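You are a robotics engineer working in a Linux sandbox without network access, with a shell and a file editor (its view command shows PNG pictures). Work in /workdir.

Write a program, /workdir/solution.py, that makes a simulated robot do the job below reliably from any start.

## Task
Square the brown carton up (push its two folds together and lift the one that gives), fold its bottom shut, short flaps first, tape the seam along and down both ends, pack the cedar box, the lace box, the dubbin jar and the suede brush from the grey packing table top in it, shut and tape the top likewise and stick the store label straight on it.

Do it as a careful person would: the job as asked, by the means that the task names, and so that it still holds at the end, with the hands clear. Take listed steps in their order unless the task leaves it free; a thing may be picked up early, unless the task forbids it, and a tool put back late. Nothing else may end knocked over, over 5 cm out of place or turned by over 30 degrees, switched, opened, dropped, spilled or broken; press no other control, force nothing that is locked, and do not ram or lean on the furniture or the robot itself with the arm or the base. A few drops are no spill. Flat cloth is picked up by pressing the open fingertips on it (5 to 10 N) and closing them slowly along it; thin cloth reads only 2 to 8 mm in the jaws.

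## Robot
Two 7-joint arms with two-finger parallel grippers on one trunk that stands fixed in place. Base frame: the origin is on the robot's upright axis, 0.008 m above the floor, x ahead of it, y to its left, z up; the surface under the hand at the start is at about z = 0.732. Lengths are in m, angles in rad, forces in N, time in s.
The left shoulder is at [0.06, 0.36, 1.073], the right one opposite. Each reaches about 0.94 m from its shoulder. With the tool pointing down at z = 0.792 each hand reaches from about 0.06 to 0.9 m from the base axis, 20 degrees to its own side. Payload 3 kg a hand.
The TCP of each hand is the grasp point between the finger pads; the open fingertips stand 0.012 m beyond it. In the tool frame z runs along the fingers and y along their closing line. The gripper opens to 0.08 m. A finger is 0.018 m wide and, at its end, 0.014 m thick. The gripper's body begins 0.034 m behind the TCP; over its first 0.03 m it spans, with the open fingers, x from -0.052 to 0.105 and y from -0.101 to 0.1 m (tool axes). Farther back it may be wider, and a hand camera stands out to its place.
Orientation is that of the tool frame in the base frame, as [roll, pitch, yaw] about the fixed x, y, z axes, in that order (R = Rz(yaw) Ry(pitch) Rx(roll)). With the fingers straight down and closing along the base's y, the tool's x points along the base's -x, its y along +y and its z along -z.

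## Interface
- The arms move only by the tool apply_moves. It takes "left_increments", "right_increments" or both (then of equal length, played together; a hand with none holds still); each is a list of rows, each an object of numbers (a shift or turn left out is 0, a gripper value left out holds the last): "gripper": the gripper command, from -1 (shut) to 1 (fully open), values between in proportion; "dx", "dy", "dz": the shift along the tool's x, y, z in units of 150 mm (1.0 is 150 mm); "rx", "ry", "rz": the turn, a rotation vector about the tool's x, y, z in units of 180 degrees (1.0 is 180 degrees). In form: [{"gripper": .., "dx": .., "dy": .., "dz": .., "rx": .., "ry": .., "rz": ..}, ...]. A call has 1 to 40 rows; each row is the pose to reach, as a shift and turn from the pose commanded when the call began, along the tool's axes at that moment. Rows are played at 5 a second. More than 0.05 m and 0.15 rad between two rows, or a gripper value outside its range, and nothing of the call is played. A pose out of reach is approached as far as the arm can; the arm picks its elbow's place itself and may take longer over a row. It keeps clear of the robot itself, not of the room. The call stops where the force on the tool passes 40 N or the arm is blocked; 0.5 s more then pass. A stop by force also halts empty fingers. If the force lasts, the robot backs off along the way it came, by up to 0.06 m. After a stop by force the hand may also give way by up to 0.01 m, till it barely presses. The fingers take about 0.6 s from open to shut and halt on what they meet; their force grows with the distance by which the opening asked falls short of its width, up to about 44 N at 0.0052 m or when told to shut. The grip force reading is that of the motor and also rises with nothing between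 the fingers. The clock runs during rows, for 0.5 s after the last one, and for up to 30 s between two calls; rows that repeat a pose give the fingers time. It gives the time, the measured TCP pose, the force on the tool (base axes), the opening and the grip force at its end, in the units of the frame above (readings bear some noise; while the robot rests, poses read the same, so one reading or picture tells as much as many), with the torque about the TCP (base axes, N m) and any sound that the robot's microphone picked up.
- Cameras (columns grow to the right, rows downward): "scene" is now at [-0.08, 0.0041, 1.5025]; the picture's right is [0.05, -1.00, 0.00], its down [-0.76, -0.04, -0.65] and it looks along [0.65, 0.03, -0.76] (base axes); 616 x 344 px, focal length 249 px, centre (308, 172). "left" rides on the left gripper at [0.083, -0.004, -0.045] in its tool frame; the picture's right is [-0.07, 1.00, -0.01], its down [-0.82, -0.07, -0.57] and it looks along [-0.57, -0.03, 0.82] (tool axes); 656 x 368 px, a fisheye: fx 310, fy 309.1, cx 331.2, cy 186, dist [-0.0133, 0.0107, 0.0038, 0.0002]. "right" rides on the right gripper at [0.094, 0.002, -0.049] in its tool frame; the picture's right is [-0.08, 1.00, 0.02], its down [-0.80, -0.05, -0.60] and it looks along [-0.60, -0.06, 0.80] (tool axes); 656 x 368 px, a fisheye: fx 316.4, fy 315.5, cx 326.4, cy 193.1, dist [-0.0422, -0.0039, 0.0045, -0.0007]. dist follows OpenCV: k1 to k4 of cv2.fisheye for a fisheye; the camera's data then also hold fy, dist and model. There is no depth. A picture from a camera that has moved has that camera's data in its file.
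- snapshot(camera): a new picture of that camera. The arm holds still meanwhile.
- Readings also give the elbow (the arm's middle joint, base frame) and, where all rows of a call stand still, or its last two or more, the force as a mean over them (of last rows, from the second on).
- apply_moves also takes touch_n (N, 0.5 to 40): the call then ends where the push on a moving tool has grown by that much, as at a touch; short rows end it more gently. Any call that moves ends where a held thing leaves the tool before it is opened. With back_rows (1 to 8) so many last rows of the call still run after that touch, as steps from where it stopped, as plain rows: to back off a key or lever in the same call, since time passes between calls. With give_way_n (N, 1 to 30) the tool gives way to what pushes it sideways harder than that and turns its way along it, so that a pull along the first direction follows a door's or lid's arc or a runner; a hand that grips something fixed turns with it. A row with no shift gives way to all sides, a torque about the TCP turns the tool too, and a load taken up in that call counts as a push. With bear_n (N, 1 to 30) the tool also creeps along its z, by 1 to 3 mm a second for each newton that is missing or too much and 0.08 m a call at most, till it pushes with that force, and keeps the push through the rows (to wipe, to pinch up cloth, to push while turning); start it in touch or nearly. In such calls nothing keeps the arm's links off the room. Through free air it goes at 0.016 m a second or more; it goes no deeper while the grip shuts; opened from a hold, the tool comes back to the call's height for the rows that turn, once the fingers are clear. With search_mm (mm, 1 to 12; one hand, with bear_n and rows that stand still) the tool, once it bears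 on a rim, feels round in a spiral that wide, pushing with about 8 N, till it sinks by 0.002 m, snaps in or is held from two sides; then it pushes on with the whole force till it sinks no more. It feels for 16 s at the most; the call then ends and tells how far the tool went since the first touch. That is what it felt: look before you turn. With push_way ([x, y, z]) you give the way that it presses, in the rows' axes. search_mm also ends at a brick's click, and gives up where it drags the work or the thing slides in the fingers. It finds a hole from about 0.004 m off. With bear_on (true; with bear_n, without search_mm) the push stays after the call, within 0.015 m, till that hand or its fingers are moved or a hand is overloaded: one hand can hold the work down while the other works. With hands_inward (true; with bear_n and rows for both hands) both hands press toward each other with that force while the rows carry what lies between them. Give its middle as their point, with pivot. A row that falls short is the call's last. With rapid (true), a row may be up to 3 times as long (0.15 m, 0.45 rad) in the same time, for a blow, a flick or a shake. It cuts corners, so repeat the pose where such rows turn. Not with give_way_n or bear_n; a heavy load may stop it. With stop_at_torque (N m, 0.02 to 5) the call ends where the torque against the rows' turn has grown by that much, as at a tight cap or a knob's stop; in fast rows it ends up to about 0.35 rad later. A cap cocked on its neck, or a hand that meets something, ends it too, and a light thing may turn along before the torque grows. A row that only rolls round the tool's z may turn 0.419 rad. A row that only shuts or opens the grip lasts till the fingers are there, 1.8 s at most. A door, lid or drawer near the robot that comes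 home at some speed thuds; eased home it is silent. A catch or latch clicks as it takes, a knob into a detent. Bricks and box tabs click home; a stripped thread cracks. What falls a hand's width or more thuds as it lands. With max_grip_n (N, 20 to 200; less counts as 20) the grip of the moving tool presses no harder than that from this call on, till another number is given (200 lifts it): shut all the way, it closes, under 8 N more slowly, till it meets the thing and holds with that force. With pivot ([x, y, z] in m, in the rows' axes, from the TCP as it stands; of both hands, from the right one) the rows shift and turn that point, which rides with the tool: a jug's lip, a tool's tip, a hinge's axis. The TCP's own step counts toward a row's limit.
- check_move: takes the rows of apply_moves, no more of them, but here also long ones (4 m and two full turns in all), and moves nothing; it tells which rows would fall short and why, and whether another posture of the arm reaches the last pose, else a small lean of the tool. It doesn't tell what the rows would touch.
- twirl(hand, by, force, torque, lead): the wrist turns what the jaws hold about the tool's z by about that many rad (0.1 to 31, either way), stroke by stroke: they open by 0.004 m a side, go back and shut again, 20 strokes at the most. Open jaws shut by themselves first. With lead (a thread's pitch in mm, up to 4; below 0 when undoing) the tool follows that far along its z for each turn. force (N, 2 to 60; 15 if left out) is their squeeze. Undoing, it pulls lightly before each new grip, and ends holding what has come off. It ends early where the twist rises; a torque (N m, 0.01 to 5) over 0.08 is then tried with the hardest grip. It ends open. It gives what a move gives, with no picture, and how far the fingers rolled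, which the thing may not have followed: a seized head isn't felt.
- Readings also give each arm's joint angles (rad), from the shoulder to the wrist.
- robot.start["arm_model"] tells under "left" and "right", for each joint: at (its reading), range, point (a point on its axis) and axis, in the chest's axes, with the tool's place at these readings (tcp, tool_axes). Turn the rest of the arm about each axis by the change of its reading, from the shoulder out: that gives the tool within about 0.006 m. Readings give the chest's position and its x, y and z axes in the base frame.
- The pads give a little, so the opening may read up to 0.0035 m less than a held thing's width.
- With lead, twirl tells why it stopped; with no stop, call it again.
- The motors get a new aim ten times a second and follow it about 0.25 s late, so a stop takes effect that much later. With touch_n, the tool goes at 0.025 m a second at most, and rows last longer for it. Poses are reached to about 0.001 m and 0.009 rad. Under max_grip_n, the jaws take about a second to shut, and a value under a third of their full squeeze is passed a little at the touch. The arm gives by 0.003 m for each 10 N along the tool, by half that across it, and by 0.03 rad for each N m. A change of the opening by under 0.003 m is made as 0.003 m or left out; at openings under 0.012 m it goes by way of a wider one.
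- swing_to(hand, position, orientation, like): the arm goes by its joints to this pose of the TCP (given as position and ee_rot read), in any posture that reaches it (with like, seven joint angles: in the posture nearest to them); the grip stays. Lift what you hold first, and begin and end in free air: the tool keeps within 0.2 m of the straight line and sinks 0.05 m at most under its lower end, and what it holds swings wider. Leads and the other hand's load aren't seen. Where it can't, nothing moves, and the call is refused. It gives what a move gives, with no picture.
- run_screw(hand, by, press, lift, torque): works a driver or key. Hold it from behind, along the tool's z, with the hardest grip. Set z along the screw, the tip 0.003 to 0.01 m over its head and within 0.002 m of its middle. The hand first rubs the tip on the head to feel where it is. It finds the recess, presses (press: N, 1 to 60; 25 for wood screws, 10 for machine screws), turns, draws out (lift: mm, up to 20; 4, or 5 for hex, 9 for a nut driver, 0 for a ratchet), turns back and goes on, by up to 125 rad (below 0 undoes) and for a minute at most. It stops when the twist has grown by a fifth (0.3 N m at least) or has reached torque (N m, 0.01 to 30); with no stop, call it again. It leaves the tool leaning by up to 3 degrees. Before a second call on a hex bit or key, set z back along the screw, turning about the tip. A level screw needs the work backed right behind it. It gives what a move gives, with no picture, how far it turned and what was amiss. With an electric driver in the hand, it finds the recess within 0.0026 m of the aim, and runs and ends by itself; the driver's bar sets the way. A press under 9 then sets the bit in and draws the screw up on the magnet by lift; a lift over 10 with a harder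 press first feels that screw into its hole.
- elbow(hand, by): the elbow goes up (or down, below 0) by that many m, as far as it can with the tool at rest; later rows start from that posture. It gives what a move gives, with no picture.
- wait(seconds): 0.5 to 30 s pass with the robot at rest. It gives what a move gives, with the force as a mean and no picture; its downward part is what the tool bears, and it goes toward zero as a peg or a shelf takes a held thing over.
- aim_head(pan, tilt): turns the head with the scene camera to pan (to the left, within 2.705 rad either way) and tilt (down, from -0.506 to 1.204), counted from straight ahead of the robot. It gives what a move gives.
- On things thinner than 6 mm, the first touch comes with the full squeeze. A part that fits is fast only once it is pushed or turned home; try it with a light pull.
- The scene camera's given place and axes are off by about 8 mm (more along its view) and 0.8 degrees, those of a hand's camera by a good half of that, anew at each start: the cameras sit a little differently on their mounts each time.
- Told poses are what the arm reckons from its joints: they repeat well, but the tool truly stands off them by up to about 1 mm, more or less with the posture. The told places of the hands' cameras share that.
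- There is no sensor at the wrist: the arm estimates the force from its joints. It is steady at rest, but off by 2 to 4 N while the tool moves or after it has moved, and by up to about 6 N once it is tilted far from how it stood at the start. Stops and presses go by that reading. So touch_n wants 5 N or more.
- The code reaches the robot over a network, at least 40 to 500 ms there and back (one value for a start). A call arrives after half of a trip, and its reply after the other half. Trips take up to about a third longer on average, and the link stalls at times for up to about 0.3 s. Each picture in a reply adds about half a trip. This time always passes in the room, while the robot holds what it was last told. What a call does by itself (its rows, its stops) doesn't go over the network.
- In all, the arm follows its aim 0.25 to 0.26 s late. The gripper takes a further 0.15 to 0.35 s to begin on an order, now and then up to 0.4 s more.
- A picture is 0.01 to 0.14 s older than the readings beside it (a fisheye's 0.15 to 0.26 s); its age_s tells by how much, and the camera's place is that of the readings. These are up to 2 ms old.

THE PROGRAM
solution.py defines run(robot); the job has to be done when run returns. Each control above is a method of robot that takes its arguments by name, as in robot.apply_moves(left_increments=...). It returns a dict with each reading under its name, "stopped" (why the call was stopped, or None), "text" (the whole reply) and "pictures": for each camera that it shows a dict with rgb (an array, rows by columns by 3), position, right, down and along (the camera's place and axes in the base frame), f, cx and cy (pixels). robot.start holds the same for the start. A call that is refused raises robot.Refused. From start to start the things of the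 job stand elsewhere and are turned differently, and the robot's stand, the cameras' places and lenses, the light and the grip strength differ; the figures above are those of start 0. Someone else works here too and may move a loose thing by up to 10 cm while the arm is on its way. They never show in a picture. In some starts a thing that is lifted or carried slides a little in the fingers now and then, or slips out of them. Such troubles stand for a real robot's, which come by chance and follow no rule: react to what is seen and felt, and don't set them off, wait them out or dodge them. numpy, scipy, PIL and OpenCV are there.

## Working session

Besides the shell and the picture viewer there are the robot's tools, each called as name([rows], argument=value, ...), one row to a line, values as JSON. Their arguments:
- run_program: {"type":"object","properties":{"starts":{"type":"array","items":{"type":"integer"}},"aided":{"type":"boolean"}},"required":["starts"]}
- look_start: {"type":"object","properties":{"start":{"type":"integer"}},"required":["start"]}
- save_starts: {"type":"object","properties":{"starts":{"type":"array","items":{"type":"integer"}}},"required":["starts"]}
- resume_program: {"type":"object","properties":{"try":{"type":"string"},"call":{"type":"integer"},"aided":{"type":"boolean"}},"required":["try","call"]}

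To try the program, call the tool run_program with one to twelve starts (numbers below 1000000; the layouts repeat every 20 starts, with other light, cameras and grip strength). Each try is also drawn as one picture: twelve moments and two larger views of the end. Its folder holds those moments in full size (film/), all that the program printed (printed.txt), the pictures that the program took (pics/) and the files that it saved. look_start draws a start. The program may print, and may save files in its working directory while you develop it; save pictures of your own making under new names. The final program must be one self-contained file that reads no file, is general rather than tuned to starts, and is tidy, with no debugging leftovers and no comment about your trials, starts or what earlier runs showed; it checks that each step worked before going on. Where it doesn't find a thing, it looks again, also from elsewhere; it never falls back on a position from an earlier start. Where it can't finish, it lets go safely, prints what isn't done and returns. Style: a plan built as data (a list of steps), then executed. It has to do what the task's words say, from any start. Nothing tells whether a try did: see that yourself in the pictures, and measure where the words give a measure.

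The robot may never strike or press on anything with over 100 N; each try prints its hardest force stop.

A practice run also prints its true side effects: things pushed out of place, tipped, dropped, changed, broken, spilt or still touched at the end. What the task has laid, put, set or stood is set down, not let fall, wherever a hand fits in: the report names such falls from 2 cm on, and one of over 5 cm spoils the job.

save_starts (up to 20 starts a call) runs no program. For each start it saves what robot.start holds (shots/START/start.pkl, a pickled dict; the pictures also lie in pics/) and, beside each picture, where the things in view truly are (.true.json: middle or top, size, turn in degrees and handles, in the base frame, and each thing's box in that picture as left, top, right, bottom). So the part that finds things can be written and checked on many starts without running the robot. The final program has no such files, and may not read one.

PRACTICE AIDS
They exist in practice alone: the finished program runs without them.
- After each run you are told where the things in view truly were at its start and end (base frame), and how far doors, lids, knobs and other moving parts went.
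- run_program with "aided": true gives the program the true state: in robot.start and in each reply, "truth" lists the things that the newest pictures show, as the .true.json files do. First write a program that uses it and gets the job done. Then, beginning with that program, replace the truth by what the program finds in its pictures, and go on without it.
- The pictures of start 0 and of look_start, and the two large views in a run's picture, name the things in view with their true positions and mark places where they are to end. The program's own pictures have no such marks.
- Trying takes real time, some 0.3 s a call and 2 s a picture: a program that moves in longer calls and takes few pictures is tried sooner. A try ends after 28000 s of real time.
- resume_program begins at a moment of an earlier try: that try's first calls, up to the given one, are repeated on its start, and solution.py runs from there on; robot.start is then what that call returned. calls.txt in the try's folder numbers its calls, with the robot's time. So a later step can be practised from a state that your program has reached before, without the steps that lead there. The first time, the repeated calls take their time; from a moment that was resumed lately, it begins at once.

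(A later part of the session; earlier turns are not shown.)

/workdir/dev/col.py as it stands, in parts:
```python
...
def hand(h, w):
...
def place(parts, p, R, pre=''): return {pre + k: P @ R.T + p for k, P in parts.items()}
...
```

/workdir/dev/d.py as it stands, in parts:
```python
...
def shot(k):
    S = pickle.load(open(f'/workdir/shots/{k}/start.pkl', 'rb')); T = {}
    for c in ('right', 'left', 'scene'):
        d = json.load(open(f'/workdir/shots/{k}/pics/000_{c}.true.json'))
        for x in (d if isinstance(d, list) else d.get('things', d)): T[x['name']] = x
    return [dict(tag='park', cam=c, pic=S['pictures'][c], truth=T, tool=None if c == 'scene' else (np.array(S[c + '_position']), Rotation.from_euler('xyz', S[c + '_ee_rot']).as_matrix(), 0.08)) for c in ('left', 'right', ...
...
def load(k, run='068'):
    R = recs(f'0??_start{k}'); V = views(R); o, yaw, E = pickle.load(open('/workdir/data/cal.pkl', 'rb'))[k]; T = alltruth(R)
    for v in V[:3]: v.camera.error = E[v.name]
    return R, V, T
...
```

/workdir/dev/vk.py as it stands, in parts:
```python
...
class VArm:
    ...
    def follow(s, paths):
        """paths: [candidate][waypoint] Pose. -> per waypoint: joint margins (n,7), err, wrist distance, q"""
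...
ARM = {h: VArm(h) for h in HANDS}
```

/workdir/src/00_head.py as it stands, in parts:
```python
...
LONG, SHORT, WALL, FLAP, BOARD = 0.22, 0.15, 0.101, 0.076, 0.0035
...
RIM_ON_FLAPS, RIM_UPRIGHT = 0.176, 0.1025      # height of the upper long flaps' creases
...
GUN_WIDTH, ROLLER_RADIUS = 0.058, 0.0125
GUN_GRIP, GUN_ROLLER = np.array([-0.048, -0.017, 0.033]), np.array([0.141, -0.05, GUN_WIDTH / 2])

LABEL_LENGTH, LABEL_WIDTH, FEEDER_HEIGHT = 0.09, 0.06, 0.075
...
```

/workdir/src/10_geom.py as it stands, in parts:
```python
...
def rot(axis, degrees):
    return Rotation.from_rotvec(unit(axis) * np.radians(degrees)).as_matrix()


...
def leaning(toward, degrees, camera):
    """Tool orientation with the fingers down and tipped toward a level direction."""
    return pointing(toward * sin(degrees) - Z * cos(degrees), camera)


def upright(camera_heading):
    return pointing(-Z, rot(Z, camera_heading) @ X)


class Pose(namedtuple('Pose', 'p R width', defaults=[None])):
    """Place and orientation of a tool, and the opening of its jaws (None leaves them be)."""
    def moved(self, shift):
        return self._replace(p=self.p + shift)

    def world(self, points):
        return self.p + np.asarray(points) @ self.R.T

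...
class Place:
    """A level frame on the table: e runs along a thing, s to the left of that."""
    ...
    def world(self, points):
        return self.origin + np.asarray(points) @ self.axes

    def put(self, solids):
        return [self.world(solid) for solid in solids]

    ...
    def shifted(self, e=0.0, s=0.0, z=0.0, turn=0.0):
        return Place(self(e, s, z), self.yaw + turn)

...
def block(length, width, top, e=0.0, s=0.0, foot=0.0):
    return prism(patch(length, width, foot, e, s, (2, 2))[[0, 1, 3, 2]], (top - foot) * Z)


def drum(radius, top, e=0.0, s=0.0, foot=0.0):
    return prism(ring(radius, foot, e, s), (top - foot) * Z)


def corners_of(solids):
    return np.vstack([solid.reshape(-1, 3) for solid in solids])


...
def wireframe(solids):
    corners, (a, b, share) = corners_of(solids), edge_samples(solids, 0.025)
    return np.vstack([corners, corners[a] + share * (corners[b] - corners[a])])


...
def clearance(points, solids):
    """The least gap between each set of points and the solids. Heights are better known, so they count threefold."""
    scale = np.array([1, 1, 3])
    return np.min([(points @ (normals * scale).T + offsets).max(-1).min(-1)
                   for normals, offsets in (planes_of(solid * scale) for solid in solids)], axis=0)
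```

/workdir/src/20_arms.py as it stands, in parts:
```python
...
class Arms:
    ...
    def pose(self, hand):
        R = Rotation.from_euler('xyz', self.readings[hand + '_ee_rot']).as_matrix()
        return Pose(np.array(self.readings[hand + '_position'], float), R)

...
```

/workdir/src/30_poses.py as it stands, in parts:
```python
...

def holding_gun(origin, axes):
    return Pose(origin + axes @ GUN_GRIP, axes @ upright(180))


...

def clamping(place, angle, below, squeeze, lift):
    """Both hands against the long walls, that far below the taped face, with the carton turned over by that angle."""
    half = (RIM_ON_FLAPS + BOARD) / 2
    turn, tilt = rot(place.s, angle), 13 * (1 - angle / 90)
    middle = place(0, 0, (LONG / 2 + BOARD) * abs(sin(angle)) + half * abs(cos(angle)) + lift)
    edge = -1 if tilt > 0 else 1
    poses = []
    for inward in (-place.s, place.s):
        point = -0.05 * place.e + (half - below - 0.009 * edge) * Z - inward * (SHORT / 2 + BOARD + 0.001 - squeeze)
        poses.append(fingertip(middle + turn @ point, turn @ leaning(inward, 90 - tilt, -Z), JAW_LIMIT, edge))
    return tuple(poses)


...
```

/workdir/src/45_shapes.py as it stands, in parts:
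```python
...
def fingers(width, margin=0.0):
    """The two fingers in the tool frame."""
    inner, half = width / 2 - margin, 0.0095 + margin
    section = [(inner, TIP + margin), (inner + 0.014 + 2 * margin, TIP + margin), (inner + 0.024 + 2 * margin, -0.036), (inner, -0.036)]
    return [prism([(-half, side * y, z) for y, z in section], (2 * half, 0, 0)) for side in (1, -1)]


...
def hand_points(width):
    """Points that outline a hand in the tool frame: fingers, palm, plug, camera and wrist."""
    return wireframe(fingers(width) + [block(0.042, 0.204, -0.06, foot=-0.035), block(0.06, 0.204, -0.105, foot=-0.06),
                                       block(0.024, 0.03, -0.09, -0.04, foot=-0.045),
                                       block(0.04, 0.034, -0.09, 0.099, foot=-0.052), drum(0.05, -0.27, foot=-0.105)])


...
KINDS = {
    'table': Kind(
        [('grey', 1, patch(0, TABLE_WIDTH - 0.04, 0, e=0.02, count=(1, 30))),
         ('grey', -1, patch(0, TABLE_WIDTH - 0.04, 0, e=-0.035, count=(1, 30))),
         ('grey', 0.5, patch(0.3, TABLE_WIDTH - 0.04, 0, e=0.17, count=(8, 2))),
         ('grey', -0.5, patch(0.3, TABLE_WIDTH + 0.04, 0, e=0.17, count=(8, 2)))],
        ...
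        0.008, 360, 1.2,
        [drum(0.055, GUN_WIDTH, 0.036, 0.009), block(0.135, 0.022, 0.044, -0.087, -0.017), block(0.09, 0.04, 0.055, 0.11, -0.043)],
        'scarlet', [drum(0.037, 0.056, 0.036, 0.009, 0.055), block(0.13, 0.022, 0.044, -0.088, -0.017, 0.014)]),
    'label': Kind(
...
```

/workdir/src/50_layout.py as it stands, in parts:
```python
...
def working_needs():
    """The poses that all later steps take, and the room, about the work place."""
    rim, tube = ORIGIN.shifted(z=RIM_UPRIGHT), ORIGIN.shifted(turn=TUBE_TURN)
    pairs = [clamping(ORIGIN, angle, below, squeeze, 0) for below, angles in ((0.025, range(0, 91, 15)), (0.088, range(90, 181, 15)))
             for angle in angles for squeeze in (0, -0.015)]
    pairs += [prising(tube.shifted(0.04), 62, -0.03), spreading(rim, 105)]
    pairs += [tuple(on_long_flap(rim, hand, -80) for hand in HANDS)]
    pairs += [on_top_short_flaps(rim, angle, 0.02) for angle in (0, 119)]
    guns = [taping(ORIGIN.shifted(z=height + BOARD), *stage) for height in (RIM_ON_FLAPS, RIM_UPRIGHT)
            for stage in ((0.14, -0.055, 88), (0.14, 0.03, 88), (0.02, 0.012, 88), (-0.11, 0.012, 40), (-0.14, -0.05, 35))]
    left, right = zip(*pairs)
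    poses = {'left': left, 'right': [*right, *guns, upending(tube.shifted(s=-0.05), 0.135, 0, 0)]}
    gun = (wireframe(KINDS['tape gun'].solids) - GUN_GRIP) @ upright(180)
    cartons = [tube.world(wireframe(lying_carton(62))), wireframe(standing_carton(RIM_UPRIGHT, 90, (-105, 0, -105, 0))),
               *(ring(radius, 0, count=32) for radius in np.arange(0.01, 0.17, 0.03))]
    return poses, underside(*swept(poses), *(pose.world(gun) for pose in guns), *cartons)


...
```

```bash
cd /workdir && grep '#144' runs/070*/log.txt; cat dev/vk.py; cat dev/kin.py; cat dev/k7.py | head -40
```

```text
  #144 t284 L1231 l [0.543 0.277 1.054] F[0 0 1] w79.9 r* [ 0.421 -0.167  1.151] F[-6  0 -7] w22.0  right hand out of reach, approached as far as the arm can: row 2 (row 2: joint 5, 6 at its end (1 is at the shoulder); short by 0.01 m and 0.07 rad)
"""batched IK following"""
import glob, pickle
exec(''.join(open(f).read() for f in sorted(glob.glob('/workdir/src/[0-3]*.py'))))
np.set_printoptions(precision=3, suppress=True, linewidth=200)
S0 = pickle.load(open('/workdir/shots/0/start.pkl', 'rb'))
class VArm:
    def __init__(s, h):
        m = S0['arm_model'][h]; s.h = h; s.q0 = np.array(m['at']); s.lim = np.array(m['range']); c = np.array(S0['chest position'])
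        s.pt = np.array(m['point']) + c; s.ax = unit(m['axis']); s.tcp = np.array(m['tcp']) + c; s.R0 = np.array(m['tool_axes']).T
        s.K = np.array([[[0, -a[2], a[1]], [a[2], 0, -a[0]], [-a[1], a[0], 0]] for a in s.ax])
    def fk(s, q):
        n = len(q); R = np.tile(np.eye(3), (n, 1, 1)); t = np.zeros((n, 3)); P = []; A = []
        for i in range(7):
            p = R @ s.pt[i] + t; P.append(p); A.append(R @ s.ax[i]); d = (q[:, i] - s.q0[i])[:, None, None]
            R = R @ (np.eye(3) + np.sin(d) * s.K[i] + (1 - np.cos(d)) * (s.K[i] @ s.K[i])); t = p - R @ s.pt[i]
        return R @ s.tcp + t, R @ s.R0, np.stack(P, 1), np.stack(A, 1)
    def ik(s, p, R, q, it=6):
        mid = s.lim.mean(1); half = (s.lim[:, 1] - s.lim[:, 0]) / 2
        for k in range(it + 1):
            pp, RR, P, A = s.fk(q); D = R @ RR.transpose(0, 2, 1)
            e = np.c_[p - pp, 0.1 * np.c_[D[:, 2, 1] - D[:, 1, 2], D[:, 0, 2] - D[:, 2, 0], D[:, 1, 0] - D[:, 0, 1]]]
            if k == it: break
            J = np.concatenate([np.cross(A, pp[:, None] - P), 0.2 * A], 2).transpose(0, 2, 1)
            Ji = J.transpose(0, 2, 1) @ np.linalg.inv(J @ J.transpose(0, 2, 1) + 1e-4 * np.eye(6))
            x = (q - mid) / half; g = -0.2 * x ** 9 * (k < it - 2); g[:, 2] -= 0.02 * q[:, 2] * (k < it - 2)
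            dq = (Ji @ e[..., None] + (np.eye(7) - Ji @ J) @ g[..., None])[..., 0]
            q = np.clip(q + dq * np.minimum(1, 0.3 / (np.abs(dq).max(1, keepdims=True) + 1e-9)), s.lim[:, 0], s.lim[:, 1])
        return q, np.linalg.norm(e, axis=1), P
    def follow(s, paths):
        """paths: [candidate][waypoint] Pose. -> per waypoint: joint margins (n,7), err, wrist distance, q"""
        V = np.array([[np.r_[w.p, tip_and_twist(s.h, w.R)] for w in path] for path in paths]); n = len(V)
        q = np.tile(s.q0, (n, 1)); last = np.tile(np.r_[s.tcp, tip_and_twist(s.h, s.R0)], (n, 1)); out = []
        for j in range(V.shape[1]):
            d = V[:, j] - last; k = int(max(np.linalg.norm(d[:, :3], axis=1).max() / 0.05, np.linalg.norm(d[:, 3:], axis=1).max() / 0.2)) + 1; E = np.zeros(n); M = np.full((n, 7), 9.); W = np.zeros(n)
            for i in range(1, k + 1):
                v = last + d * i / k
                R = (Rotation.from_rotvec(np.c_[v[:, 3:5], 0 * v[:, 0]]) * Rotation.from_rotvec(v[:, 5:6] * Z)).as_matrix() @ upright(0)
                q, e, P = s.ik(v[:, :3], R, q); E = np.maximum(E, e); M = np.minimum(M, np.minimum(q - s.lim[:, 0], s.lim[:, 1] - q)); W = np.maximum(W, np.linalg.norm(P[:, 5] - P[:, 0], axis=1))
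            last = V[:, j]; out.append((M, E, W, q))
        return [np.stack(x, 1) for x in zip(*out)]
ARM = {h: VArm(h) for h in HANDS}
import numpy as np, pickle
from scipy.spatial.transform import Rotation as Rot
from lib0 import *
S0 = pickle.load(open('/workdir/shots/0/start.pkl', 'rb'))
def rodr(a, t):
    K = np.array([[0, -a[2], a[1]], [a[2], 0, -a[0]], [-a[1], a[0], 0]]); return np.eye(3) + np.sin(t) * K + (1 - np.cos(t)) * K @ K
class Arm:
    def __init__(s, h, start=S0):
        m = start['arm_model'][h]; s.q0 = np.array(m['at']); s.lim = np.array(m['range']); c = np.array(start['chest position'])
        s.pt = np.array(m['point']) + c; s.ax = np.array([unit(a) for a in m['axis']]); s.tcp = np.array(m['tcp']) + c; s.R0 = np.array(m['tool_axes']).T
    def fk(s, q):
        R = np.eye(3); t = np.zeros(3); P = []; A = []
        for i in range(7):
            p = R @ s.pt[i] + t; a = R @ s.ax[i]; P.append(p); A.append(a)
            Ri = rodr(a, q[i] - s.q0[i]); R = Ri @ R; t = Ri @ (t - p) + p
        return R @ s.tcp + t, R @ s.R0, np.array(P), np.array(A)
    def ik(s, p, R, q, it=60, pull=0.05):
        q = np.array(q, float); mid = s.lim.mean(1); half = (s.lim[:, 1] - s.lim[:, 0]) / 2
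        for k in range(it):
            pp, RR, P, A = s.fk(q)
            e = np.r_[p - pp, 0.2 * Rot.from_matrix(R @ RR.T).as_rotvec()]
            J = np.vstack([np.cross(A, pp - P).T, 0.2 * A.T])
            Ji = J.T @ np.linalg.inv(J @ J.T + 1e-4 * np.eye(6))
            x = (q - mid) / half; g = -pull * (x ** 7) * 4 if k < it - 6 else 0 * x
            dq = Ji @ e + (np.eye(7) - Ji @ J) @ g
            q = np.clip(q + dq * min(1, 0.3 / (np.abs(dq).max() + 1e-9)), s.lim[:, 0], s.lim[:, 1])
        pp, RR, P, A = s.fk(q)
        return q, np.linalg.norm(p - pp) + 0.2 * Rot.from_matrix(R @ RR.T).magnitude()
    def follow(s, poses, q=None):
        q = s.q0 if q is None else q; p0, R0 = s.fk(q)[:2]; out = []
        for p, R in poses:
            p = np.array(p, float); rv = Rot.from_matrix(R0.T @ R).as_rotvec(); n = int(max(np.linalg.norm(p - p0) / 0.04, np.linalg.norm(rv) / 0.15)) + 1; worst = 0
            for j in range(1, n + 1):
                q, e = s.ik(p0 + (p - p0) * j / n, R0 @ Rot.from_rotvec(rv * j / n).as_matrix(), q, it=12); worst = max(worst, e)
            p0, R0 = p, R; out.append((q.copy(), worst, s.margin(q)))
        return out
    def margin(s, q): return float(np.minimum(q - s.lim[:, 0], s.lim[:, 1] - q).min())
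    def sols(s, p, R, n=14, seed=0):
        rs = np.random.RandomState(seed); out = []
        for i in range(n):
            q = s.q0.copy(); q[0] = np.arctan2(p[1] - s.pt[0][1], p[0] - s.pt[0][0]) + rs.uniform(-.6, .6); q[2] = rs.uniform(-.8, .8); q[4] = rs.uniform(-2.6, 2.6); q[5] = rs.uniform(0.3, 2.5); q[6] = rs.uniform(-2.5, 2.5)
            q, e = s.ik(np.array(p), R, np.clip(q, s.lim[:, 0], s.lim[:, 1]), it=70)
            if e < 0.002: out.append((s.margin(q), q))
        return sorted(out, key=lambda x: -x[0])
from vk import *
import sys
zt=0.74
def stages(c):
    S={}; rest={h:Pose(np.array([0.48,0.1+0.27*SIDE[h],1.06]),upright(180-90*SIDE[h])) for h in HANDS}
    for nm,H in (('b',RIM_ON_FLAPS),('t',RIM_UPRIGHT)):
        rim=c.shifted(z=H); face=rim.shifted(z=BOARD)
        S['L'+nm+'hold']=('left',[holding_short_flaps(rim,0.1),holding_short_flaps(rim,0),holding_short_flaps(rim,0.13)]+[on_long_flap(rim,'left',a,u) for a,u in((-80,.12),(-80,0),(0,0),(90,0))]+[holding_long_flaps(face,0.1,0),holding_long_flaps(face,0,0),holding_long_flaps(face,0.06,0).moved(0.2*c.s+0.03*c.e),pressing(face,0.05,0,0)])
        S['R'+nm+'L1']=('right',[on_long_flap(rim,'right',a,u) for a,u in((-80,.12),(-80,0),(0,0),(45,0),(90,0))])
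        S['R'+nm+'tape']=('right',[Pose(np.array([0.52,c.origin[1]-0.33,0.97]),upright(170)),taping(face,0.15,0.05,88).moved(-0.15*c.s),taping(face,0.146,-0.055,88),taping(face,0.12,0.012,88),taping(face,0.02,0.012,88),taping(face,-0.11,0.012,40),taping(face,-0.146,-0.05,35)])
    for i,h in enumerate(HANDS):
        S[h[0].upper()+'flip']=(h,[clamping(c,*a)[i] for a in ((0,.025,-.04,.12),(0,.025,-.015,0),(45,.025,0,.015),(90,.025,-.015,0),(90,.088,-.015,0),(135,.088,0,.015),(180,.088,-.015,0),(180,.088,-.04,.1))])
        S[h[0].upper()+'spr']=(h,[spreading(rim,0,0.16)[i],spreading(rim,0)[i],spreading(rim,105)[i]])
    S['Lshort']=('left',[on_short_flap(rim,1,10,c.s,a,o,u) for a,o,u in((0,.02,.06),(0,.02,0),(119,0,0))])
    S['Rshort']=('right',[on_short_flap(rim,-1,40,-c.s,a,o,u) for a,o,u in((0,.02,.06),(0,.02,0),(119,0,0))])
    S['Lpack']=('left',[reaching_in(c,0,25,0,0.017,0.24),reaching_in(c,0,25,0,0.017,0.06),reaching_in(c,-33,25,0,0.017,0.053),reaching_in(c,-33,15,0,0.008,0.097)])
    S['Rlab']=('right',[laying_label(face,0.1,0,0.1),laying_label(face,0.018,0),laying_label(face,0.02,0,0.04)])
    return {k:(h,[rest[h]]+p) for k,(h,p) in S.items()}
xs=(0.42,0.45,0.48,0.51,0.54,0.57,0.6,0.63); ys=(0.32,0.25,0.18,0.11,0.04,-0.03); ps=(-8,0,8,16)
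C=[(x,y,p) for p in ps for x in xs for y in ys]
SS=[stages(Place([x,y,zt],p)) for x,y,p in C]; res={}
for k in SS[0]:
    M,E,W,Q=ARM[SS[0][k][0]].follow([S[k][1] for S in SS]); res[k]=(M[:,1:],E[:,1:],W[:,1:],Q[:,1:])
pickle.dump((C,res),open('/tmp/k7.pkl','wb'))
for p in ps:
    print('psi',p,'   y=',ys)
    for x in xs[::-1]:
        row=[]
        for y in ys:
            i=C.index((x,y,p)); bad=[]
            for k,(M,E,W,Q) in res.items():
                m=M[i].min(0)
                if E[i].max()>0.003 or W[i].max()>0.712: bad.append(k+('!W' if W[i].max()>0.712 else f'!{m.argmin()+1}'))
                elif m.min()<0.08: bad.append(k+f'~{m.argmin()+1}')
            row.append(','.join(bad)[:26].ljust(26) if bad else '.'.ljust(26))
        print(x,'|'.join(row))
```

```bash
cd /workdir && python3 - <<'E'
s=open('src/00_head.py').read()
s=s.replace("""GUN_GRIP, GUN_ROLLER = np.array([-0.048, -0.017, 0.033]), np.array([0.141, -0.05, GUN_WIDTH / 2])
""","""GUN_HANDLE_Y, GUN_ROLLER = -0.017, np.array([0.141, -0.05, GUN_WIDTH / 2])
GUN_SEAT = (-0.048, 0.032, 15)      # x and z of the grip on the handle, and the fingers' lean toward the nose
""")
open('src/00_head.py','w').write(s)
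s=open('src/30_poses.py').read()
a=s.index('def holding_gun'); b=s.index('def clamping')
s=s[:a]+'''def holding_gun(origin, axes, seat=GUN_SEAT):
    x, z, lean = seat
    return Pose(origin + axes @ [x, GUN_HANDLE_Y, z], axes @ leaning(X, lean, -X))


def gun_in_hand(hand, seat, points):
    """Where points of the gun are, with the hand at that pose."""
    grip = holding_gun(0, np.eye(3), seat)
    return hand.world((points - grip.p) @ grip.R)


def taping(face, e, up, pitch, seat=GUN_SEAT):
    """The gun over the seam, nose down by that pitch, with the roller's axle at (e, up)."""
    axes = rot(face.s, pitch) @ np.column_stack([face.e, Z, -face.s])
    return holding_gun(face(e, 0, up) - axes @ GUN_ROLLER, axes, seat)


'''+s[b:]
open('src/30_poses.py','w').write(s)
s=open('src/50_layout.py').read()
s=s.replace("    gun = (wireframe(KINDS['tape gun'].solids) - GUN_GRIP) @ upright(180)\n","    gun = wireframe(KINDS['tape gun'].solids)\n").replace("*(pose.world(gun) for pose in guns)","*(gun_in_hand(pose, GUN_SEAT, gun) for pose in guns)")
open('src/50_layout.py','w').write(s)
E
cat > dev/k8.py <<'E'
from vk import *
zt=0.74
def path(c,H,lean):
    face=c.shifted(z=H+BOARD); seat=(-.048,.032,lean); T=lambda *a: taping(face,*a,seat); g=Place((0.55,c.origin[1]-0.36,zt),0); G=holding_gun(g.origin,g.axes.T,seat)
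    return [G,G.moved(.26*Z),T(.146,.04,88).moved(-.2*c.s),T(.146,.02,88),T(.14,-.055,88),T(.11,.012,88),T(.02,.012,88),T(-.11,.005,40),T(-.146,-.05,35),T(-.146,.03,45),T(0.05,.05,80),T(.12,.05,80).moved(-.2*c.s),G.moved(.25*Z)]
C=[(.55,.05,-3),(.55,.05,4),(.47,.15,0),(.45,.25,0),(.62,.1,0),(.62,.1,-6),(.52,.25,0),(.5,.08,-6)]
for H in (RIM_ON_FLAPS,RIM_UPRIGHT):
  for lean in (0,15,25):
    M,E,W,Q=ARM['right'].follow([path(Place([x,y,zt],p),H,lean) for x,y,p in C]); print('H',H,'lean',lean)
    for i,c in enumerate(C): print(str(c).ljust(18),' '.join(f"{M[i,j].argmin()+1}:{M[i,j].min():.2f}{'!' if E[i,j]>.003 else ' '}" for j in range(1,M.shape[1])), W[i].max().round(2))
print(Q[0])
E
cd dev && python3 k8.py
```

```text
H 0.176 lean 0
(0.55, 0.05, -3)   4:0.45  4:0.63  7:1.11  5:1.08  5:1.08  5:1.00  4:0.28  4:0.20  4:0.21  4:0.35  4:1.02  4:0.55  0.62
(0.55, 0.05, 4)    4:0.45  4:0.64  7:1.04  2:1.00  2:1.10  4:1.09  4:0.26  4:0.15  4:0.16  4:0.32  4:1.13  4:0.55  0.64
(0.47, 0.15, 0)    4:0.51  4:0.66  5:1.02  5:0.97  5:0.97  5:0.86  5:0.28  5:0.12  5:0.15  5:0.37  4:0.91  4:0.61  0.6
(0.45, 0.25, 0)    4:0.64  4:0.76  5:0.98  5:0.92  5:0.92  5:0.77  5:0.14  5:0.01  5:0.03  5:0.22  5:0.83  4:0.73  0.64
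(0.62, 0.1, 0)     4:0.47  4:0.67  2:0.78  2:0.73  2:0.84  7:1.09  4:0.54  4:0.44  4:0.45  4:0.60  5:1.11  4:0.57  0.7
(0.62, 0.1, -6)    4:0.47  4:0.65  2:0.91  2:0.84  2:0.94  5:0.99  5:0.51  5:0.37  5:0.40  5:0.58  5:1.02  4:0.57  0.68
(0.52, 0.25, 0)    4:0.64  4:0.78  2:0.87  2:0.80  2:0.90  5:0.91  5:0.31  5:0.18  5:0.21  5:0.39  5:0.94  4:0.73  0.69
(0.5, 0.08, -6)    4:0.46  4:0.61  5:1.00  5:0.95  5:0.95  5:0.85  5:0.26  5:0.08  5:0.12  5:0.36  4:0.83  4:0.56  0.58
H 0.176 lean 15
(0.55, 0.05, -3)   4:0.29  4:0.46  7:0.92  7:1.00  7:0.99  4:1.05  4:0.32  5:0.06  5:0.14  4:0.40  4:1.04  4:0.36  0.62
(0.55, 0.05, 4)    4:0.29  4:0.48  7:0.88  7:0.95  7:0.96  7:1.02  4:0.24  4:0.12  4:0.15  4:0.33  4:1.14  4:0.36  0.65
(0.47, 0.15, 0)    4:0.36  4:0.49  7:0.95  7:1.03  7:1.02  4:1.03  5:0.01  5:0.00! 5:0.00! 5:0.23  4:0.93  4:0.43  0.61
(0.45, 0.25, 0)    4:0.50  4:0.61  7:0.86  7:0.95  7:0.94  7:1.02  5:0.00! 5:0.00! 5:0.00! 5:0.01  4:1.00  4:0.56  0.65
(0.62, 0.1, 0)     4:0.31  4:0.50  7:0.67  7:0.75  7:0.80  7:0.90  5:0.50  5:0.28  5:0.36  4:0.62  7:1.05  4:0.39  0.7
(0.62, 0.1, -6)    4:0.31  4:0.48  7:0.75  7:0.82  7:0.85  7:0.93  5:0.29  5:0.07  5:0.13  5:0.49  7:1.08  4:0.39  0.69
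(0.52, 0.25, 0)    4:0.50  4:0.63  7:0.69  7:0.78  7:0.81  7:0.90  5:0.04  5:0.00! 5:0.00! 5:0.25  7:1.06  4:0.56  0.69
(0.5, 0.08, -6)    4:0.30  4:0.44  7:1.00  7:1.08  7:1.06  4:0.92  5:0.00  5:0.00! 5:0.00! 5:0.23  4:0.84  4:0.38  0.58
H 0.176 lean 25
(0.55, 0.05, -3)   6:0.11  4:0.39  1:0.19  1:0.20  1:0.24  1:0.38  6:0.00! 6:0.00! 6:0.00! 6:0.00! 7:0.61  4:0.29  0.61
(0.55, 0.05, 4)    6:0.11  4:0.41  1:0.12  1:0.14  1:0.19  1:0.34  6:0.00! 4:0.00! 4:0.00! 6:0.10  1:0.56  4:0.30  0.64
(0.47, 0.15, 0)    6:0.19  4:0.45  1:0.02  1:0.03  1:0.07  1:0.18  1:0.00! 1:0.00! 1:0.00! 6:0.00! 1:0.42  4:0.36  0.6
(0.45, 0.25, 0)    7:0.39  4:0.53  7:0.65  7:0.73  7:0.72  7:0.77  5:0.00! 5:0.00! 5:0.00! 5:0.00! 7:0.91  4:0.48  0.65
(0.62, 0.1, 0)     6:0.13  1:0.30  1:0.00! 1:0.00! 1:0.00! 1:0.09  6:0.00! 6:0.00! 6:0.00! 6:0.07  1:0.24  4:0.34  0.7
(0.62, 0.1, -6)    6:0.13  7:0.39  1:0.00! 1:0.00! 1:0.00  1:0.11  6:0.00! 1:0.00! 6:0.00! 6:0.00! 1:0.28  4:0.32  0.68
(0.52, 0.25, 0)    7:0.39  4:0.55  7:0.50  7:0.59  7:0.61  7:0.68  5:0.00! 5:0.00! 5:0.00! 5:0.12  7:0.85  4:0.48  0.7
(0.5, 0.08, -6)    6:0.12  4:0.40  1:0.24  1:0.23  1:0.27  1:0.40  6:0.00! 1:0.00! 1:0.00! 6:0.00! 7:0.61  4:0.30  0.57
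H 0.1025 lean 0
(0.55, 0.05, -3)   4:0.45  4:0.62  2:1.07  2:0.96  5:1.06  5:0.97  4:0.29  4:0.24  4:0.23  4:0.32  4:1.00  4:0.55  0.62
(0.55, 0.05, 4)    4:0.45  4:0.64  2:0.99  2:0.88  2:0.98  4:1.09  4:0.27  4:0.21  4:0.20  4:0.31  4:1.10  4:0.55  0.64
(0.47, 0.15, 0)    4:0.51  4:0.65  5:0.98  5:0.95  5:0.94  5:0.82  5:0.25  5:0.14  5:0.15  5:0.32  5:0.88  4:0.61  0.6
(0.45, 0.25, 0)    4:0.64  4:0.76  5:0.94  2:0.89  5:0.88  5:0.73  5:0.13  5:0.03  5:0.04  5:0.19  5:0.79  4:0.73  0.64
(0.62, 0.1, 0)     4:0.47  4:0.66  2:0.70  2:0.61  2:0.74  2:1.00  4:0.55  4:0.48  4:0.47  4:0.59  5:1.09  4:0.57  0.7
(0.62, 0.1, -6)    4:0.47  4:0.64  2:0.82  2:0.72  2:0.83  5:0.96  5:0.48  5:0.38  5:0.40  5:0.54  5:1.00  4:0.57  0.68
(0.52, 0.25, 0)    4:0.64  4:0.77  2:0.78  2:0.68  2:0.79  5:0.87  5:0.29  5:0.19  5:0.21  5:0.35  5:0.91  4:0.73  0.69
(0.5, 0.08, -6)    4:0.46  4:0.60  5:0.96  5:0.93  5:0.92  5:0.82  5:0.23  5:0.11  5:0.12  5:0.30  4:0.80  4:0.56  0.57
H 0.1025 lean 15
(0.55, 0.05, -3)   4:0.29  4:0.45  7:1.05  2:1.04  7:1.13  4:1.02  5:0.23  5:0.04  5:0.09  4:0.35  4:0.99  4:0.36  0.62
(0.55, 0.05, 4)    4:0.29  4:0.47  7:1.00  2:0.96  2:1.06  4:1.09  4:0.23  4:0.15  4:0.15  4:0.30  4:1.09  4:0.36  0.64
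(0.47, 0.15, 0)    4:0.36  4:0.49  7:1.09  2:1.08  5:1.13  5:1.01  5:0.00! 5:0.00! 5:0.00! 5:0.12  4:0.89  4:0.43  0.6
(0.45, 0.25, 0)    4:0.50  4:0.60  7:1.01  2:0.95  2:1.04  5:0.95  5:0.00! 5:0.00! 5:0.00! 5:0.00! 4:0.96  4:0.56  0.64
(0.62, 0.1, 0)     4:0.31  4:0.49  2:0.75  2:0.68  2:0.80  7:1.03  5:0.42  5:0.26  5:0.30  5:0.58  7:1.19  4:0.39  0.7
(0.62, 0.1, -6)    4:0.31  4:0.48  2:0.87  2:0.79  2:0.89  7:1.07  5:0.22  5:0.05  5:0.09  5:0.38  5:1.19  4:0.39  0.68
(0.52, 0.25, 0)    4:0.50  4:0.62  2:0.82  2:0.74  2:0.85  7:1.05  5:0.00  5:0.00! 5:0.00! 5:0.15  5:1.11  4:0.56  0.69
(0.5, 0.08, -6)    4:0.30  4:0.43  4:1.04  5:1.11  5:1.12  4:0.90  5:0.00! 5:0.00! 5:0.00! 5:0.10  4:0.80  4:0.38  0.58
H 0.1025 lean 25
(0.55, 0.05, -3)   6:0.11  4:0.39  1:0.18  1:0.18  1:0.23  1:0.35  6:0.00! 6:0.00! 6:0.00! 6:0.00! 1:0.55  4:0.30  0.6
(0.55, 0.05, 4)    6:0.11  4:0.40  1:0.13  1:0.13  1:0.18  1:0.32  6:0.00! 4:0.00! 4:0.00! 6:0.00! 1:0.50  4:0.31  0.63
(0.47, 0.15, 0)    6:0.19  4:0.44  1:0.01  1:0.01  1:0.04  1:0.13  1:0.00! 1:0.00! 1:0.00! 1:0.00! 1:0.33  4:0.36  0.59
(0.45, 0.25, 0)    7:0.39  4:0.53  7:0.80  7:0.88  7:0.88  7:0.95  5:0.00! 5:0.00! 5:0.00! 5:0.00! 4:0.97  4:0.48  0.65
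(0.62, 0.1, 0)     6:0.13  1:0.32  1:0.00! 1:0.00! 1:0.00! 1:0.10  6:0.00! 6:0.00! 6:0.00! 6:0.00! 1:0.22  4:0.34  0.69
(0.62, 0.1, -6)    6:0.13  4:0.44  1:0.00! 1:0.00! 1:0.00  1:0.11  6:0.00! 1:0.00! 1:0.00! 6:0.00! 1:0.25  4:0.33  0.67
(0.52, 0.25, 0)    7:0.39  4:0.54  7:0.64  7:0.72  7:0.75  7:0.84  5:0.00! 5:0.00! 5:0.00! 5:0.02  7:1.02  4:0.48  0.69
(0.5, 0.08, -6)    6:0.12  4:0.40  1:0.22  1:0.20  1:0.24  1:0.34  1:0.00! 1:0.00! 1:0.00! 6:0.00! 1:0.56  4:0.30  0.56
[[ 0.801  0.702 -0.821  2.647 -0.716 -0.576  0.934]
 [ 0.867 -0.594 -0.859  2.707 -0.915  0.563  0.727]
 [ 2.204 -0.854 -1.847  1.828  0.426  0.778  1.43 ]
 [ 2.68  -1.011 -1.927  1.622  0.267  0.514  1.634]
 [ 2.681 -1.148 -1.944  1.663  0.192  0.428  1.573]
 [ 2.596 -1.014 -1.856  1.785  0.235  0.414  1.645]
 [ 2.445 -0.937 -1.716  2.11   0.373  0.225  1.569]
 [ 2.644 -1.077 -1.682  2.925  0.089 -0.576  1.091]
 [ 2.764 -1.291 -1.924  2.996 -0.073 -0.576  0.861]
 [ 2.597 -0.936 -1.493  2.953  0.232 -0.576  1.278]
 [ 2.42  -0.841 -1.662  2.105  0.488  0.205  1.428]
 [ 1.992 -0.841 -1.65   2.082  0.438  0.61   1.308]
 [ 0.669 -0.478 -0.676  2.741 -0.736  0.432  0.607]]
```

```bash
cd /workdir && cat > /tmp/t.py <<'E'
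exec(open('/workdir/dev/d.py').read())
for k in range(20):
    T=shot(k)[0]['truth']; T2=shot(k+40)[0]['truth']; f=lambda T,n: (T[n]['centre'][:2],T[n]['yaw']) if n in T else None
    print(k,f(T,'red tape gun'),f(T2,'red tape gun'),f(T,'store label'),f(T2,'store label'))
E
python3 /tmp/t.py; cat dev/p1.py; cat dev/v2.py
```

```text
0 ([0.563, -0.223], -9.0) ([0.563, -0.223], -9.0) ([0.503, -0.375], -97.0) ([0.503, -0.375], -97.0)
1 ([0.684, -0.185], -5.0) ([0.684, -0.185], -5.0) ([0.676, -0.384], -62.0) ([0.676, -0.383], -62.0)
2 ([0.412, -0.326], -23.0) ([0.412, -0.326], -23.0) ([0.419, -0.533], -97.0) ([0.42, -0.533], -97.0)
3 ([0.643, -0.103], 24.0) ([0.643, -0.103], 24.0) ([0.671, -0.254], -76.0) ([0.671, -0.254], -76.0)
4 ([0.549, -0.292], 2.0) ([0.549, -0.292], 2.0) ([0.487, -0.475], -104.0) ([0.486, -0.475], -104.0)
5 ([0.501, -0.417], 13.0) ([0.501, -0.417], 13.0) ([0.446, -0.568], -100.0) ([0.446, -0.568], -100.0)
6 ([0.695, -0.15], -33.0) ([0.695, -0.15], -33.0) ([0.635, -0.396], -46.0) ([0.635, -0.396], -46.0)
7 ([0.63, -0.315], 35.0) ([0.63, -0.315], 35.0) ([0.693, -0.465], -92.0) ([0.693, -0.465], -92.0)
8 ([0.572, -0.191], -13.0) ([0.572, -0.191], -13.0) ([0.522, -0.356], -101.0) ([0.522, -0.356], -101.0)
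9 ([0.517, -0.351], -29.0) ([0.517, -0.351], -29.0) ([0.467, -0.526], -121.0) ([0.467, -0.526], -121.0)
10 ([0.681, -0.378], -14.0) ([0.681, -0.377], -14.0) ([0.571, -0.542], -97.0) ([0.572, -0.542], -97.0)
11 ([0.551, -0.207], -17.0) ([0.551, -0.207], -17.0) ([0.523, -0.374], -116.0) ([0.523, -0.374], -116.0)
12 ([0.781, -0.235], 31.0) ([0.781, -0.235], 31.0) ([0.863, -0.385], -73.0) ([0.863, -0.385], -73.0)
13 ([0.512, -0.213], 14.0) ([0.512, -0.213], 14.0) ([0.644, -0.357], -73.0) ([0.644, -0.357], -73.0)
14 ([0.55, -0.37], -44.0) ([0.549, -0.37], -45.0) ([0.383, -0.528], -118.0) ([0.383, -0.528], -118.0)
15 ([0.526, -0.265], 5.0) ([0.526, -0.265], 5.0) ([0.51, -0.435], -95.0) ([0.51, -0.435], -95.0)
16 ([0.638, -0.219], -6.0) ([0.638, -0.219], -6.0) ([0.609, -0.449], -43.0) ([0.609, -0.449], -43.0)
17 ([0.541, -0.203], 4.0) ([0.541, -0.203], 4.0) ([0.609, -0.397], -50.0) ([0.609, -0.397], -50.0)
18 ([0.625, 0.023], -8.0) ([0.625, 0.023], -8.0) ([0.725, -0.202], -43.0) ([0.725, -0.202], -43.0)
19 ([0.474, -0.357], -14.0) ([0.474, -0.357], -14.0) ([0.46, -0.544], -97.0) ([0.46, -0.544], -97.0)
exec(open('/workdir/dev/d.py').read())
import time
Wd = pickle.load(open('/workdir/data/world.pkl', 'rb')); ims = []
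def px(P): P = np.asarray(P).reshape(-1, 3); return np.c_[(0.85 - P[:, 1]) * 300, (1.1 - P[:, 0]) * 300].astype(np.int32)
def poly(im, solids, col):
    for s in solids: cv2.polylines(im, [cv2.convexHull(px(s))], True, col, 1)
for k in map(int, sys.argv[1:]):
    T = {n: Place(v[:3], v[3]) for n, v in Wd[k].items()}; t0 = time.time(); T0 = dict(T)
    w = choose_work_place(T); t1 = time.time(); f = choose_squaring_place(T, w); t2 = time.time(); room = room_needed(T, f, w); log = []
    for it in range(8):
        todo = [n for n in GOODS if not can_stay(T, n, room, w)]
        if not todo: break
        r = next(((n, m, r) for m in (0.012, 0.004) for n in todo for r in [choose_parking(T, n, room, w, m)] if r), None)
        if r is None: log.append('STUCK ' + str(todo)); break
        log.append(f'{r[0][:4]} {r[1]} {T[r[0]].distance(r[2][0]):.2f} {r[2][1]}'); T[r[0]] = r[2][0]
    fx = solids_of(T, FIXTURES)
    print(k, 'work', w.values[[0, 1, 3]], 'cl %.3f sl %.3f' % (clearance(w.world(working_needs()[1]), fx), slack_at(w, working_needs()[0])), 'F', f.values[[0, 1, 3]].round(2), 'cl %.3f' % clearance(f.world(squaring_needs()[1]), fx), log, 't %.1f %.1f %.1f' % (t1 - t0, t2 - t1, time.time() - t2))
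    im = np.full((280, 480, 3), 255, np.uint8); zt = w.origin[2]
    for p, z in zip(px(room), room[:, 2] - zt):
        if z < 0.08: cv2.circle(im, tuple(map(int, p)), 2, (255, 200, 200) if z < 0.05 else (225, 225, 225), -1)
    poly(im, T['table'].put([block(0.7, 1.2, 0.01, 0.35)]), (0, 0, 0)); poly(im, fx, (0, 0, 0)); poly(im, solids_of(T0, GOODS), (0, 0, 255)); poly(im, solids_of(T, GOODS), (0, 160, 0))
    sh = [block(.37, .253, .01)]; poly(im, T['flat carton'].put(sh), (200, 120, 0)); poly(im, f.put(sh), (255, 0, 255)); poly(im, w.put([block(.22, .15, .1)]), (255, 0, 0)); cv2.putText(im, str(k), (5, 15), 0, 0.5, (0, 0, 0)); ims.append(im)
save(ims, cols=4)
exec(open('/workdir/dev/d.py').read())
import time
TN={'tape gun':('red tape gun',0),'label':('store label',-90),'leaflet':('leaflet',90),'green store box':('store box lid',90)}
def err(nm,p,T):
    if p is None: return 'NONE'
    k,tu=TN.get(nm,(nm,0)); info='%.2f/%.2f'%p.info
    if k not in T: return f'({info})'
    t=tplace(T[k],tu)
    if nm=='leaflet': t=t.shifted(-0.0965)
    d=t.local(p.origin)*1000
    return '%.0f,%.0f,%.1f(%s)'%(d[0],d[1],wrap(p.yaw-t.yaw,180 if nm in GOODS else 360)*(nm!='dubbin jar'),info)
if __name__=='__main__':
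  out={}
  for k in map(int,sys.argv[1:]):
    R,V,T=load(k); zt=T['red tape gun']['foot_top_z'][0]; t0=time.time(); W={}
    tb=W['table']=find('table',V[:3],Place([0.4,0,zt],0),(0.25,0.35))
    W['blue store box']=find('blue store box',V[:3],tb.shifted(0.6,0.4),(0.2,0.2))
    W['green store box']=find('green store box',V[:3],tb.shifted(0.6,-0.4),(0.2,0.2))
    W['leaflet']=find('leaflet',V[:3],tb.shifted(0.47,0),(0.2,0.25))
    for nm in ('tape gun','label',*GOODS): W[nm]=find(nm,V[:7],tb.shifted(0.26),(0.26,0.6))
    print(k,'%.1fs'%(time.time()-t0),' '.join(nm[:4]+' '+err(nm,p,T) for nm,p in W.items()))
    print('    close',' '.join(nm[:4]+' '+err(nm,find(nm,[V[i] for i in ii],W[nm],(0.12,0.12)),T) for nm,ii in zip((*GOODS,'tape gun','tape gun','label','label'),([7],[9],[11],[13],[8],[10],[12],[14])) if W[nm]))
    W['flat carton']=true_flat(T); out[k]={n:p.values for n,p in W.items() if p}
  f='/workdir/data/world.pkl'; old=pickle.load(open(f,'rb')) if os.path.exists(f) else {}; pickle.dump({**old,**out},open(f,'wb'))
```

```bash
cd /workdir && python3 - <<'E'
s=open('src/00_head.py').read()
s=s.replace("GUN_SEAT = (-0.048, 0.032, 15) ","GUN_SEAT = (-0.046, 0.033, 0) ")
open('src/00_head.py','w').write(s)
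s=open('src/45_shapes.py').read()
s=s.replace("""        [drum(0.055, GUN_WIDTH, 0.036, 0.009), block(0.135, 0.022, 0.044, -0.087, -0.017), block(0.09, 0.04, 0.055, 0.11, -0.043)],
""","""        [drum(0.055, GUN_WIDTH, 0.036, 0.009), block(0.135, 0.022, 0.044, -0.087, GUN_HANDLE_Y, 0.014),
         block(0.085, 0.038, 0.055, 0.108, -0.041)],
""")
open('src/45_shapes.py','w').write(s)
s=open('src/30_poses.py').read()
s=s.replace('''def taping(face''','''def rearing_gun(place, share, seat=GUN_SEAT):
    """The gun part of the way from lying at a place to hanging nose down.

    Its nose stays just over the table meanwhile: held out level, its weight would twist it in the fingers.
    """
    axes = rot(Z, place.yaw * (1 - share)) @ rot(Y, 75 * share) @ rot(X, 90 * share ** 1.5)
    pose = holding_gun(0, axes, seat)
    lowest = (corners_of(KINDS['tape gun'].solids) @ axes[2]).min()
    return Pose(place(seat[0], GUN_HANDLE_Y, pose.p[2] - lowest + 0.003 * (share > 0)), pose.R)


def taping(face''')
open('src/30_poses.py','w').write(s)
E
sed -i 's/\[0-3\]/[0-5]/' dev/vk.py
cat > dev/k9.py <<'E'
from vk import *
import json
def tr(k):
    T={}
    for c in ('right','left','scene'):
        d=json.load(open(f'/workdir/shots/{k}/pics/000_{c}.true.json'))
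        for x in (d if isinstance(d,list) else d.get('things',d)): T[x['name']]=x
    return T
if __name__=='__main__':
  P=[];info=[]
  for k in range(20):
    T=tr(k); g=T['red tape gun']; zt=g['foot_top_z'][0]; g=Place([*g['centre'][:2],zt],g['yaw']); l=T['store label']; l=Place([*l['centre'][:2],zt],l['yaw']-90)
    path=[rearing_gun(g,s) for s in np.linspace(0,1,11)]
    info.append(np.array([clearance(p.world(hand_points(.022)),l.put(KINDS['label'].solids)) for p in path]))
    P.append([path[0].moved(.2*Z)]+path)
  M,E,W,Q=ARM['right'].follow(P)
  for k in range(20): print(k,'clear',info[k][[0,1,2,4,6,8,10]],'margin',M[k,2:].min(0).round(2),E[k].max().round(3),W[k].max().round(3))
  print([(p.p[2]-zt).round(3) for p in path])
E
cd dev && python3 k9.py
```

```text
0 clear [-0.02   0.046  0.055  0.135  0.18   0.197  0.221] margin [2.58 1.3  2.68 0.63 1.48 1.05 1.81] 0.0 0.495
1 clear [0.026 0.046 0.091 0.135 0.18  0.197 0.221] margin [2.6  1.   2.66 1.09 1.44 1.28 1.75] 0.0 0.613
2 clear [0.059 0.061 0.091 0.135 0.18  0.197 0.221] margin [2.38 1.58 2.55 0.1  1.81 0.87 1.91] 0.0 0.436
3 clear [-0.021  0.036  0.042  0.135  0.18   0.197  0.221] margin [2.52 1.02 2.71 0.97 1.31 1.32 1.78] 0.0 0.621
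4 clear [-0.     0.046  0.075  0.135  0.18   0.197  0.221] margin [2.55 1.3  2.81 0.56 1.62 1.08 1.91] 0.0 0.508
5 clear [-0.021  0.036  0.038  0.135  0.18   0.197  0.221] margin [2.47 1.24 2.47 0.44 1.84 1.06 1.97] 0.0 0.527
6 clear [0.064 0.063 0.091 0.135 0.18  0.197 0.221] margin [2.6  1.03 2.52 1.12 1.4  1.25 1.33] 0.0 0.592
7 clear [-0.001  0.046  0.056  0.135  0.18   0.197  0.221] margin [2.55 0.95 2.69 0.91 1.59 1.13 1.78] 0.0 0.637
8 clear [-0.006  0.046  0.069  0.135  0.18   0.197  0.221] margin [2.62 1.31 2.64 0.69 1.41 1.08 1.68] 0.0 0.497
9 clear [0.051 0.046 0.071 0.135 0.18  0.197 0.221] margin [2.38 1.35 2.71 0.42 1.73 0.95 1.81] 0.0 0.461
10 clear [0.001 0.046 0.077 0.135 0.18  0.197 0.221] margin [2.39 0.96 2.79 1.01 1.65 1.24 1.7 ] 0.0 0.632
11 clear [0.037 0.046 0.059 0.135 0.18  0.197 0.221] margin [2.61 1.37 2.63 0.6  1.44 1.04 1.65] 0.0 0.473
12 clear [0.013 0.046 0.054 0.135 0.18  0.197 0.221] margin [2.18 0.29 2.03 0.4  1.92 1.05 1.36] 0.039 0.719
13 clear [0.084 0.08  0.097 0.135 0.18  0.197 0.221] margin [2.59 1.39 2.82 0.5  1.5  1.05 1.96] 0.0 0.478
14 clear [0.05  0.048 0.091 0.135 0.18  0.197 0.221] margin [2.34 1.29 2.66 0.52 1.72 0.98 1.6 ] 0.0 0.484
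15 clear [-0.011  0.046  0.057  0.135  0.18   0.197  0.221] margin [2.59 1.35 2.81 0.5  1.59 1.04 1.95] 0.0 0.485
16 clear [0.024 0.046 0.079 0.135 0.18  0.197 0.221] margin [2.59 1.16 2.73 0.89 1.46 1.22 1.79] 0.0 0.57
17 clear [0.051 0.048 0.091 0.135 0.18  0.197 0.221] margin [2.63 1.35 2.75 0.59 1.46 1.07 1.94] 0.0 0.49
18 clear [0.111 0.112 0.111 0.151 0.18  0.197 0.221] margin [2.39 1.03 2.45 0.99 1.13 1.29 1.4 ] 0.0 0.589
19 clear [0.029 0.046 0.088 0.135 0.18  0.197 0.221] margin [2.43 1.39 2.74 0.3  1.8  0.92 2.03] 0.0 0.442
[np.float64(0.033), np.float64(0.063), np.float64(0.091), np.float64(0.118), np.float64(0.142), np.float64(0.163), np.float64(0.18), np.float64(0.192), np.float64(0.2), np.float64(0.203), np.float64(0.204)]
```

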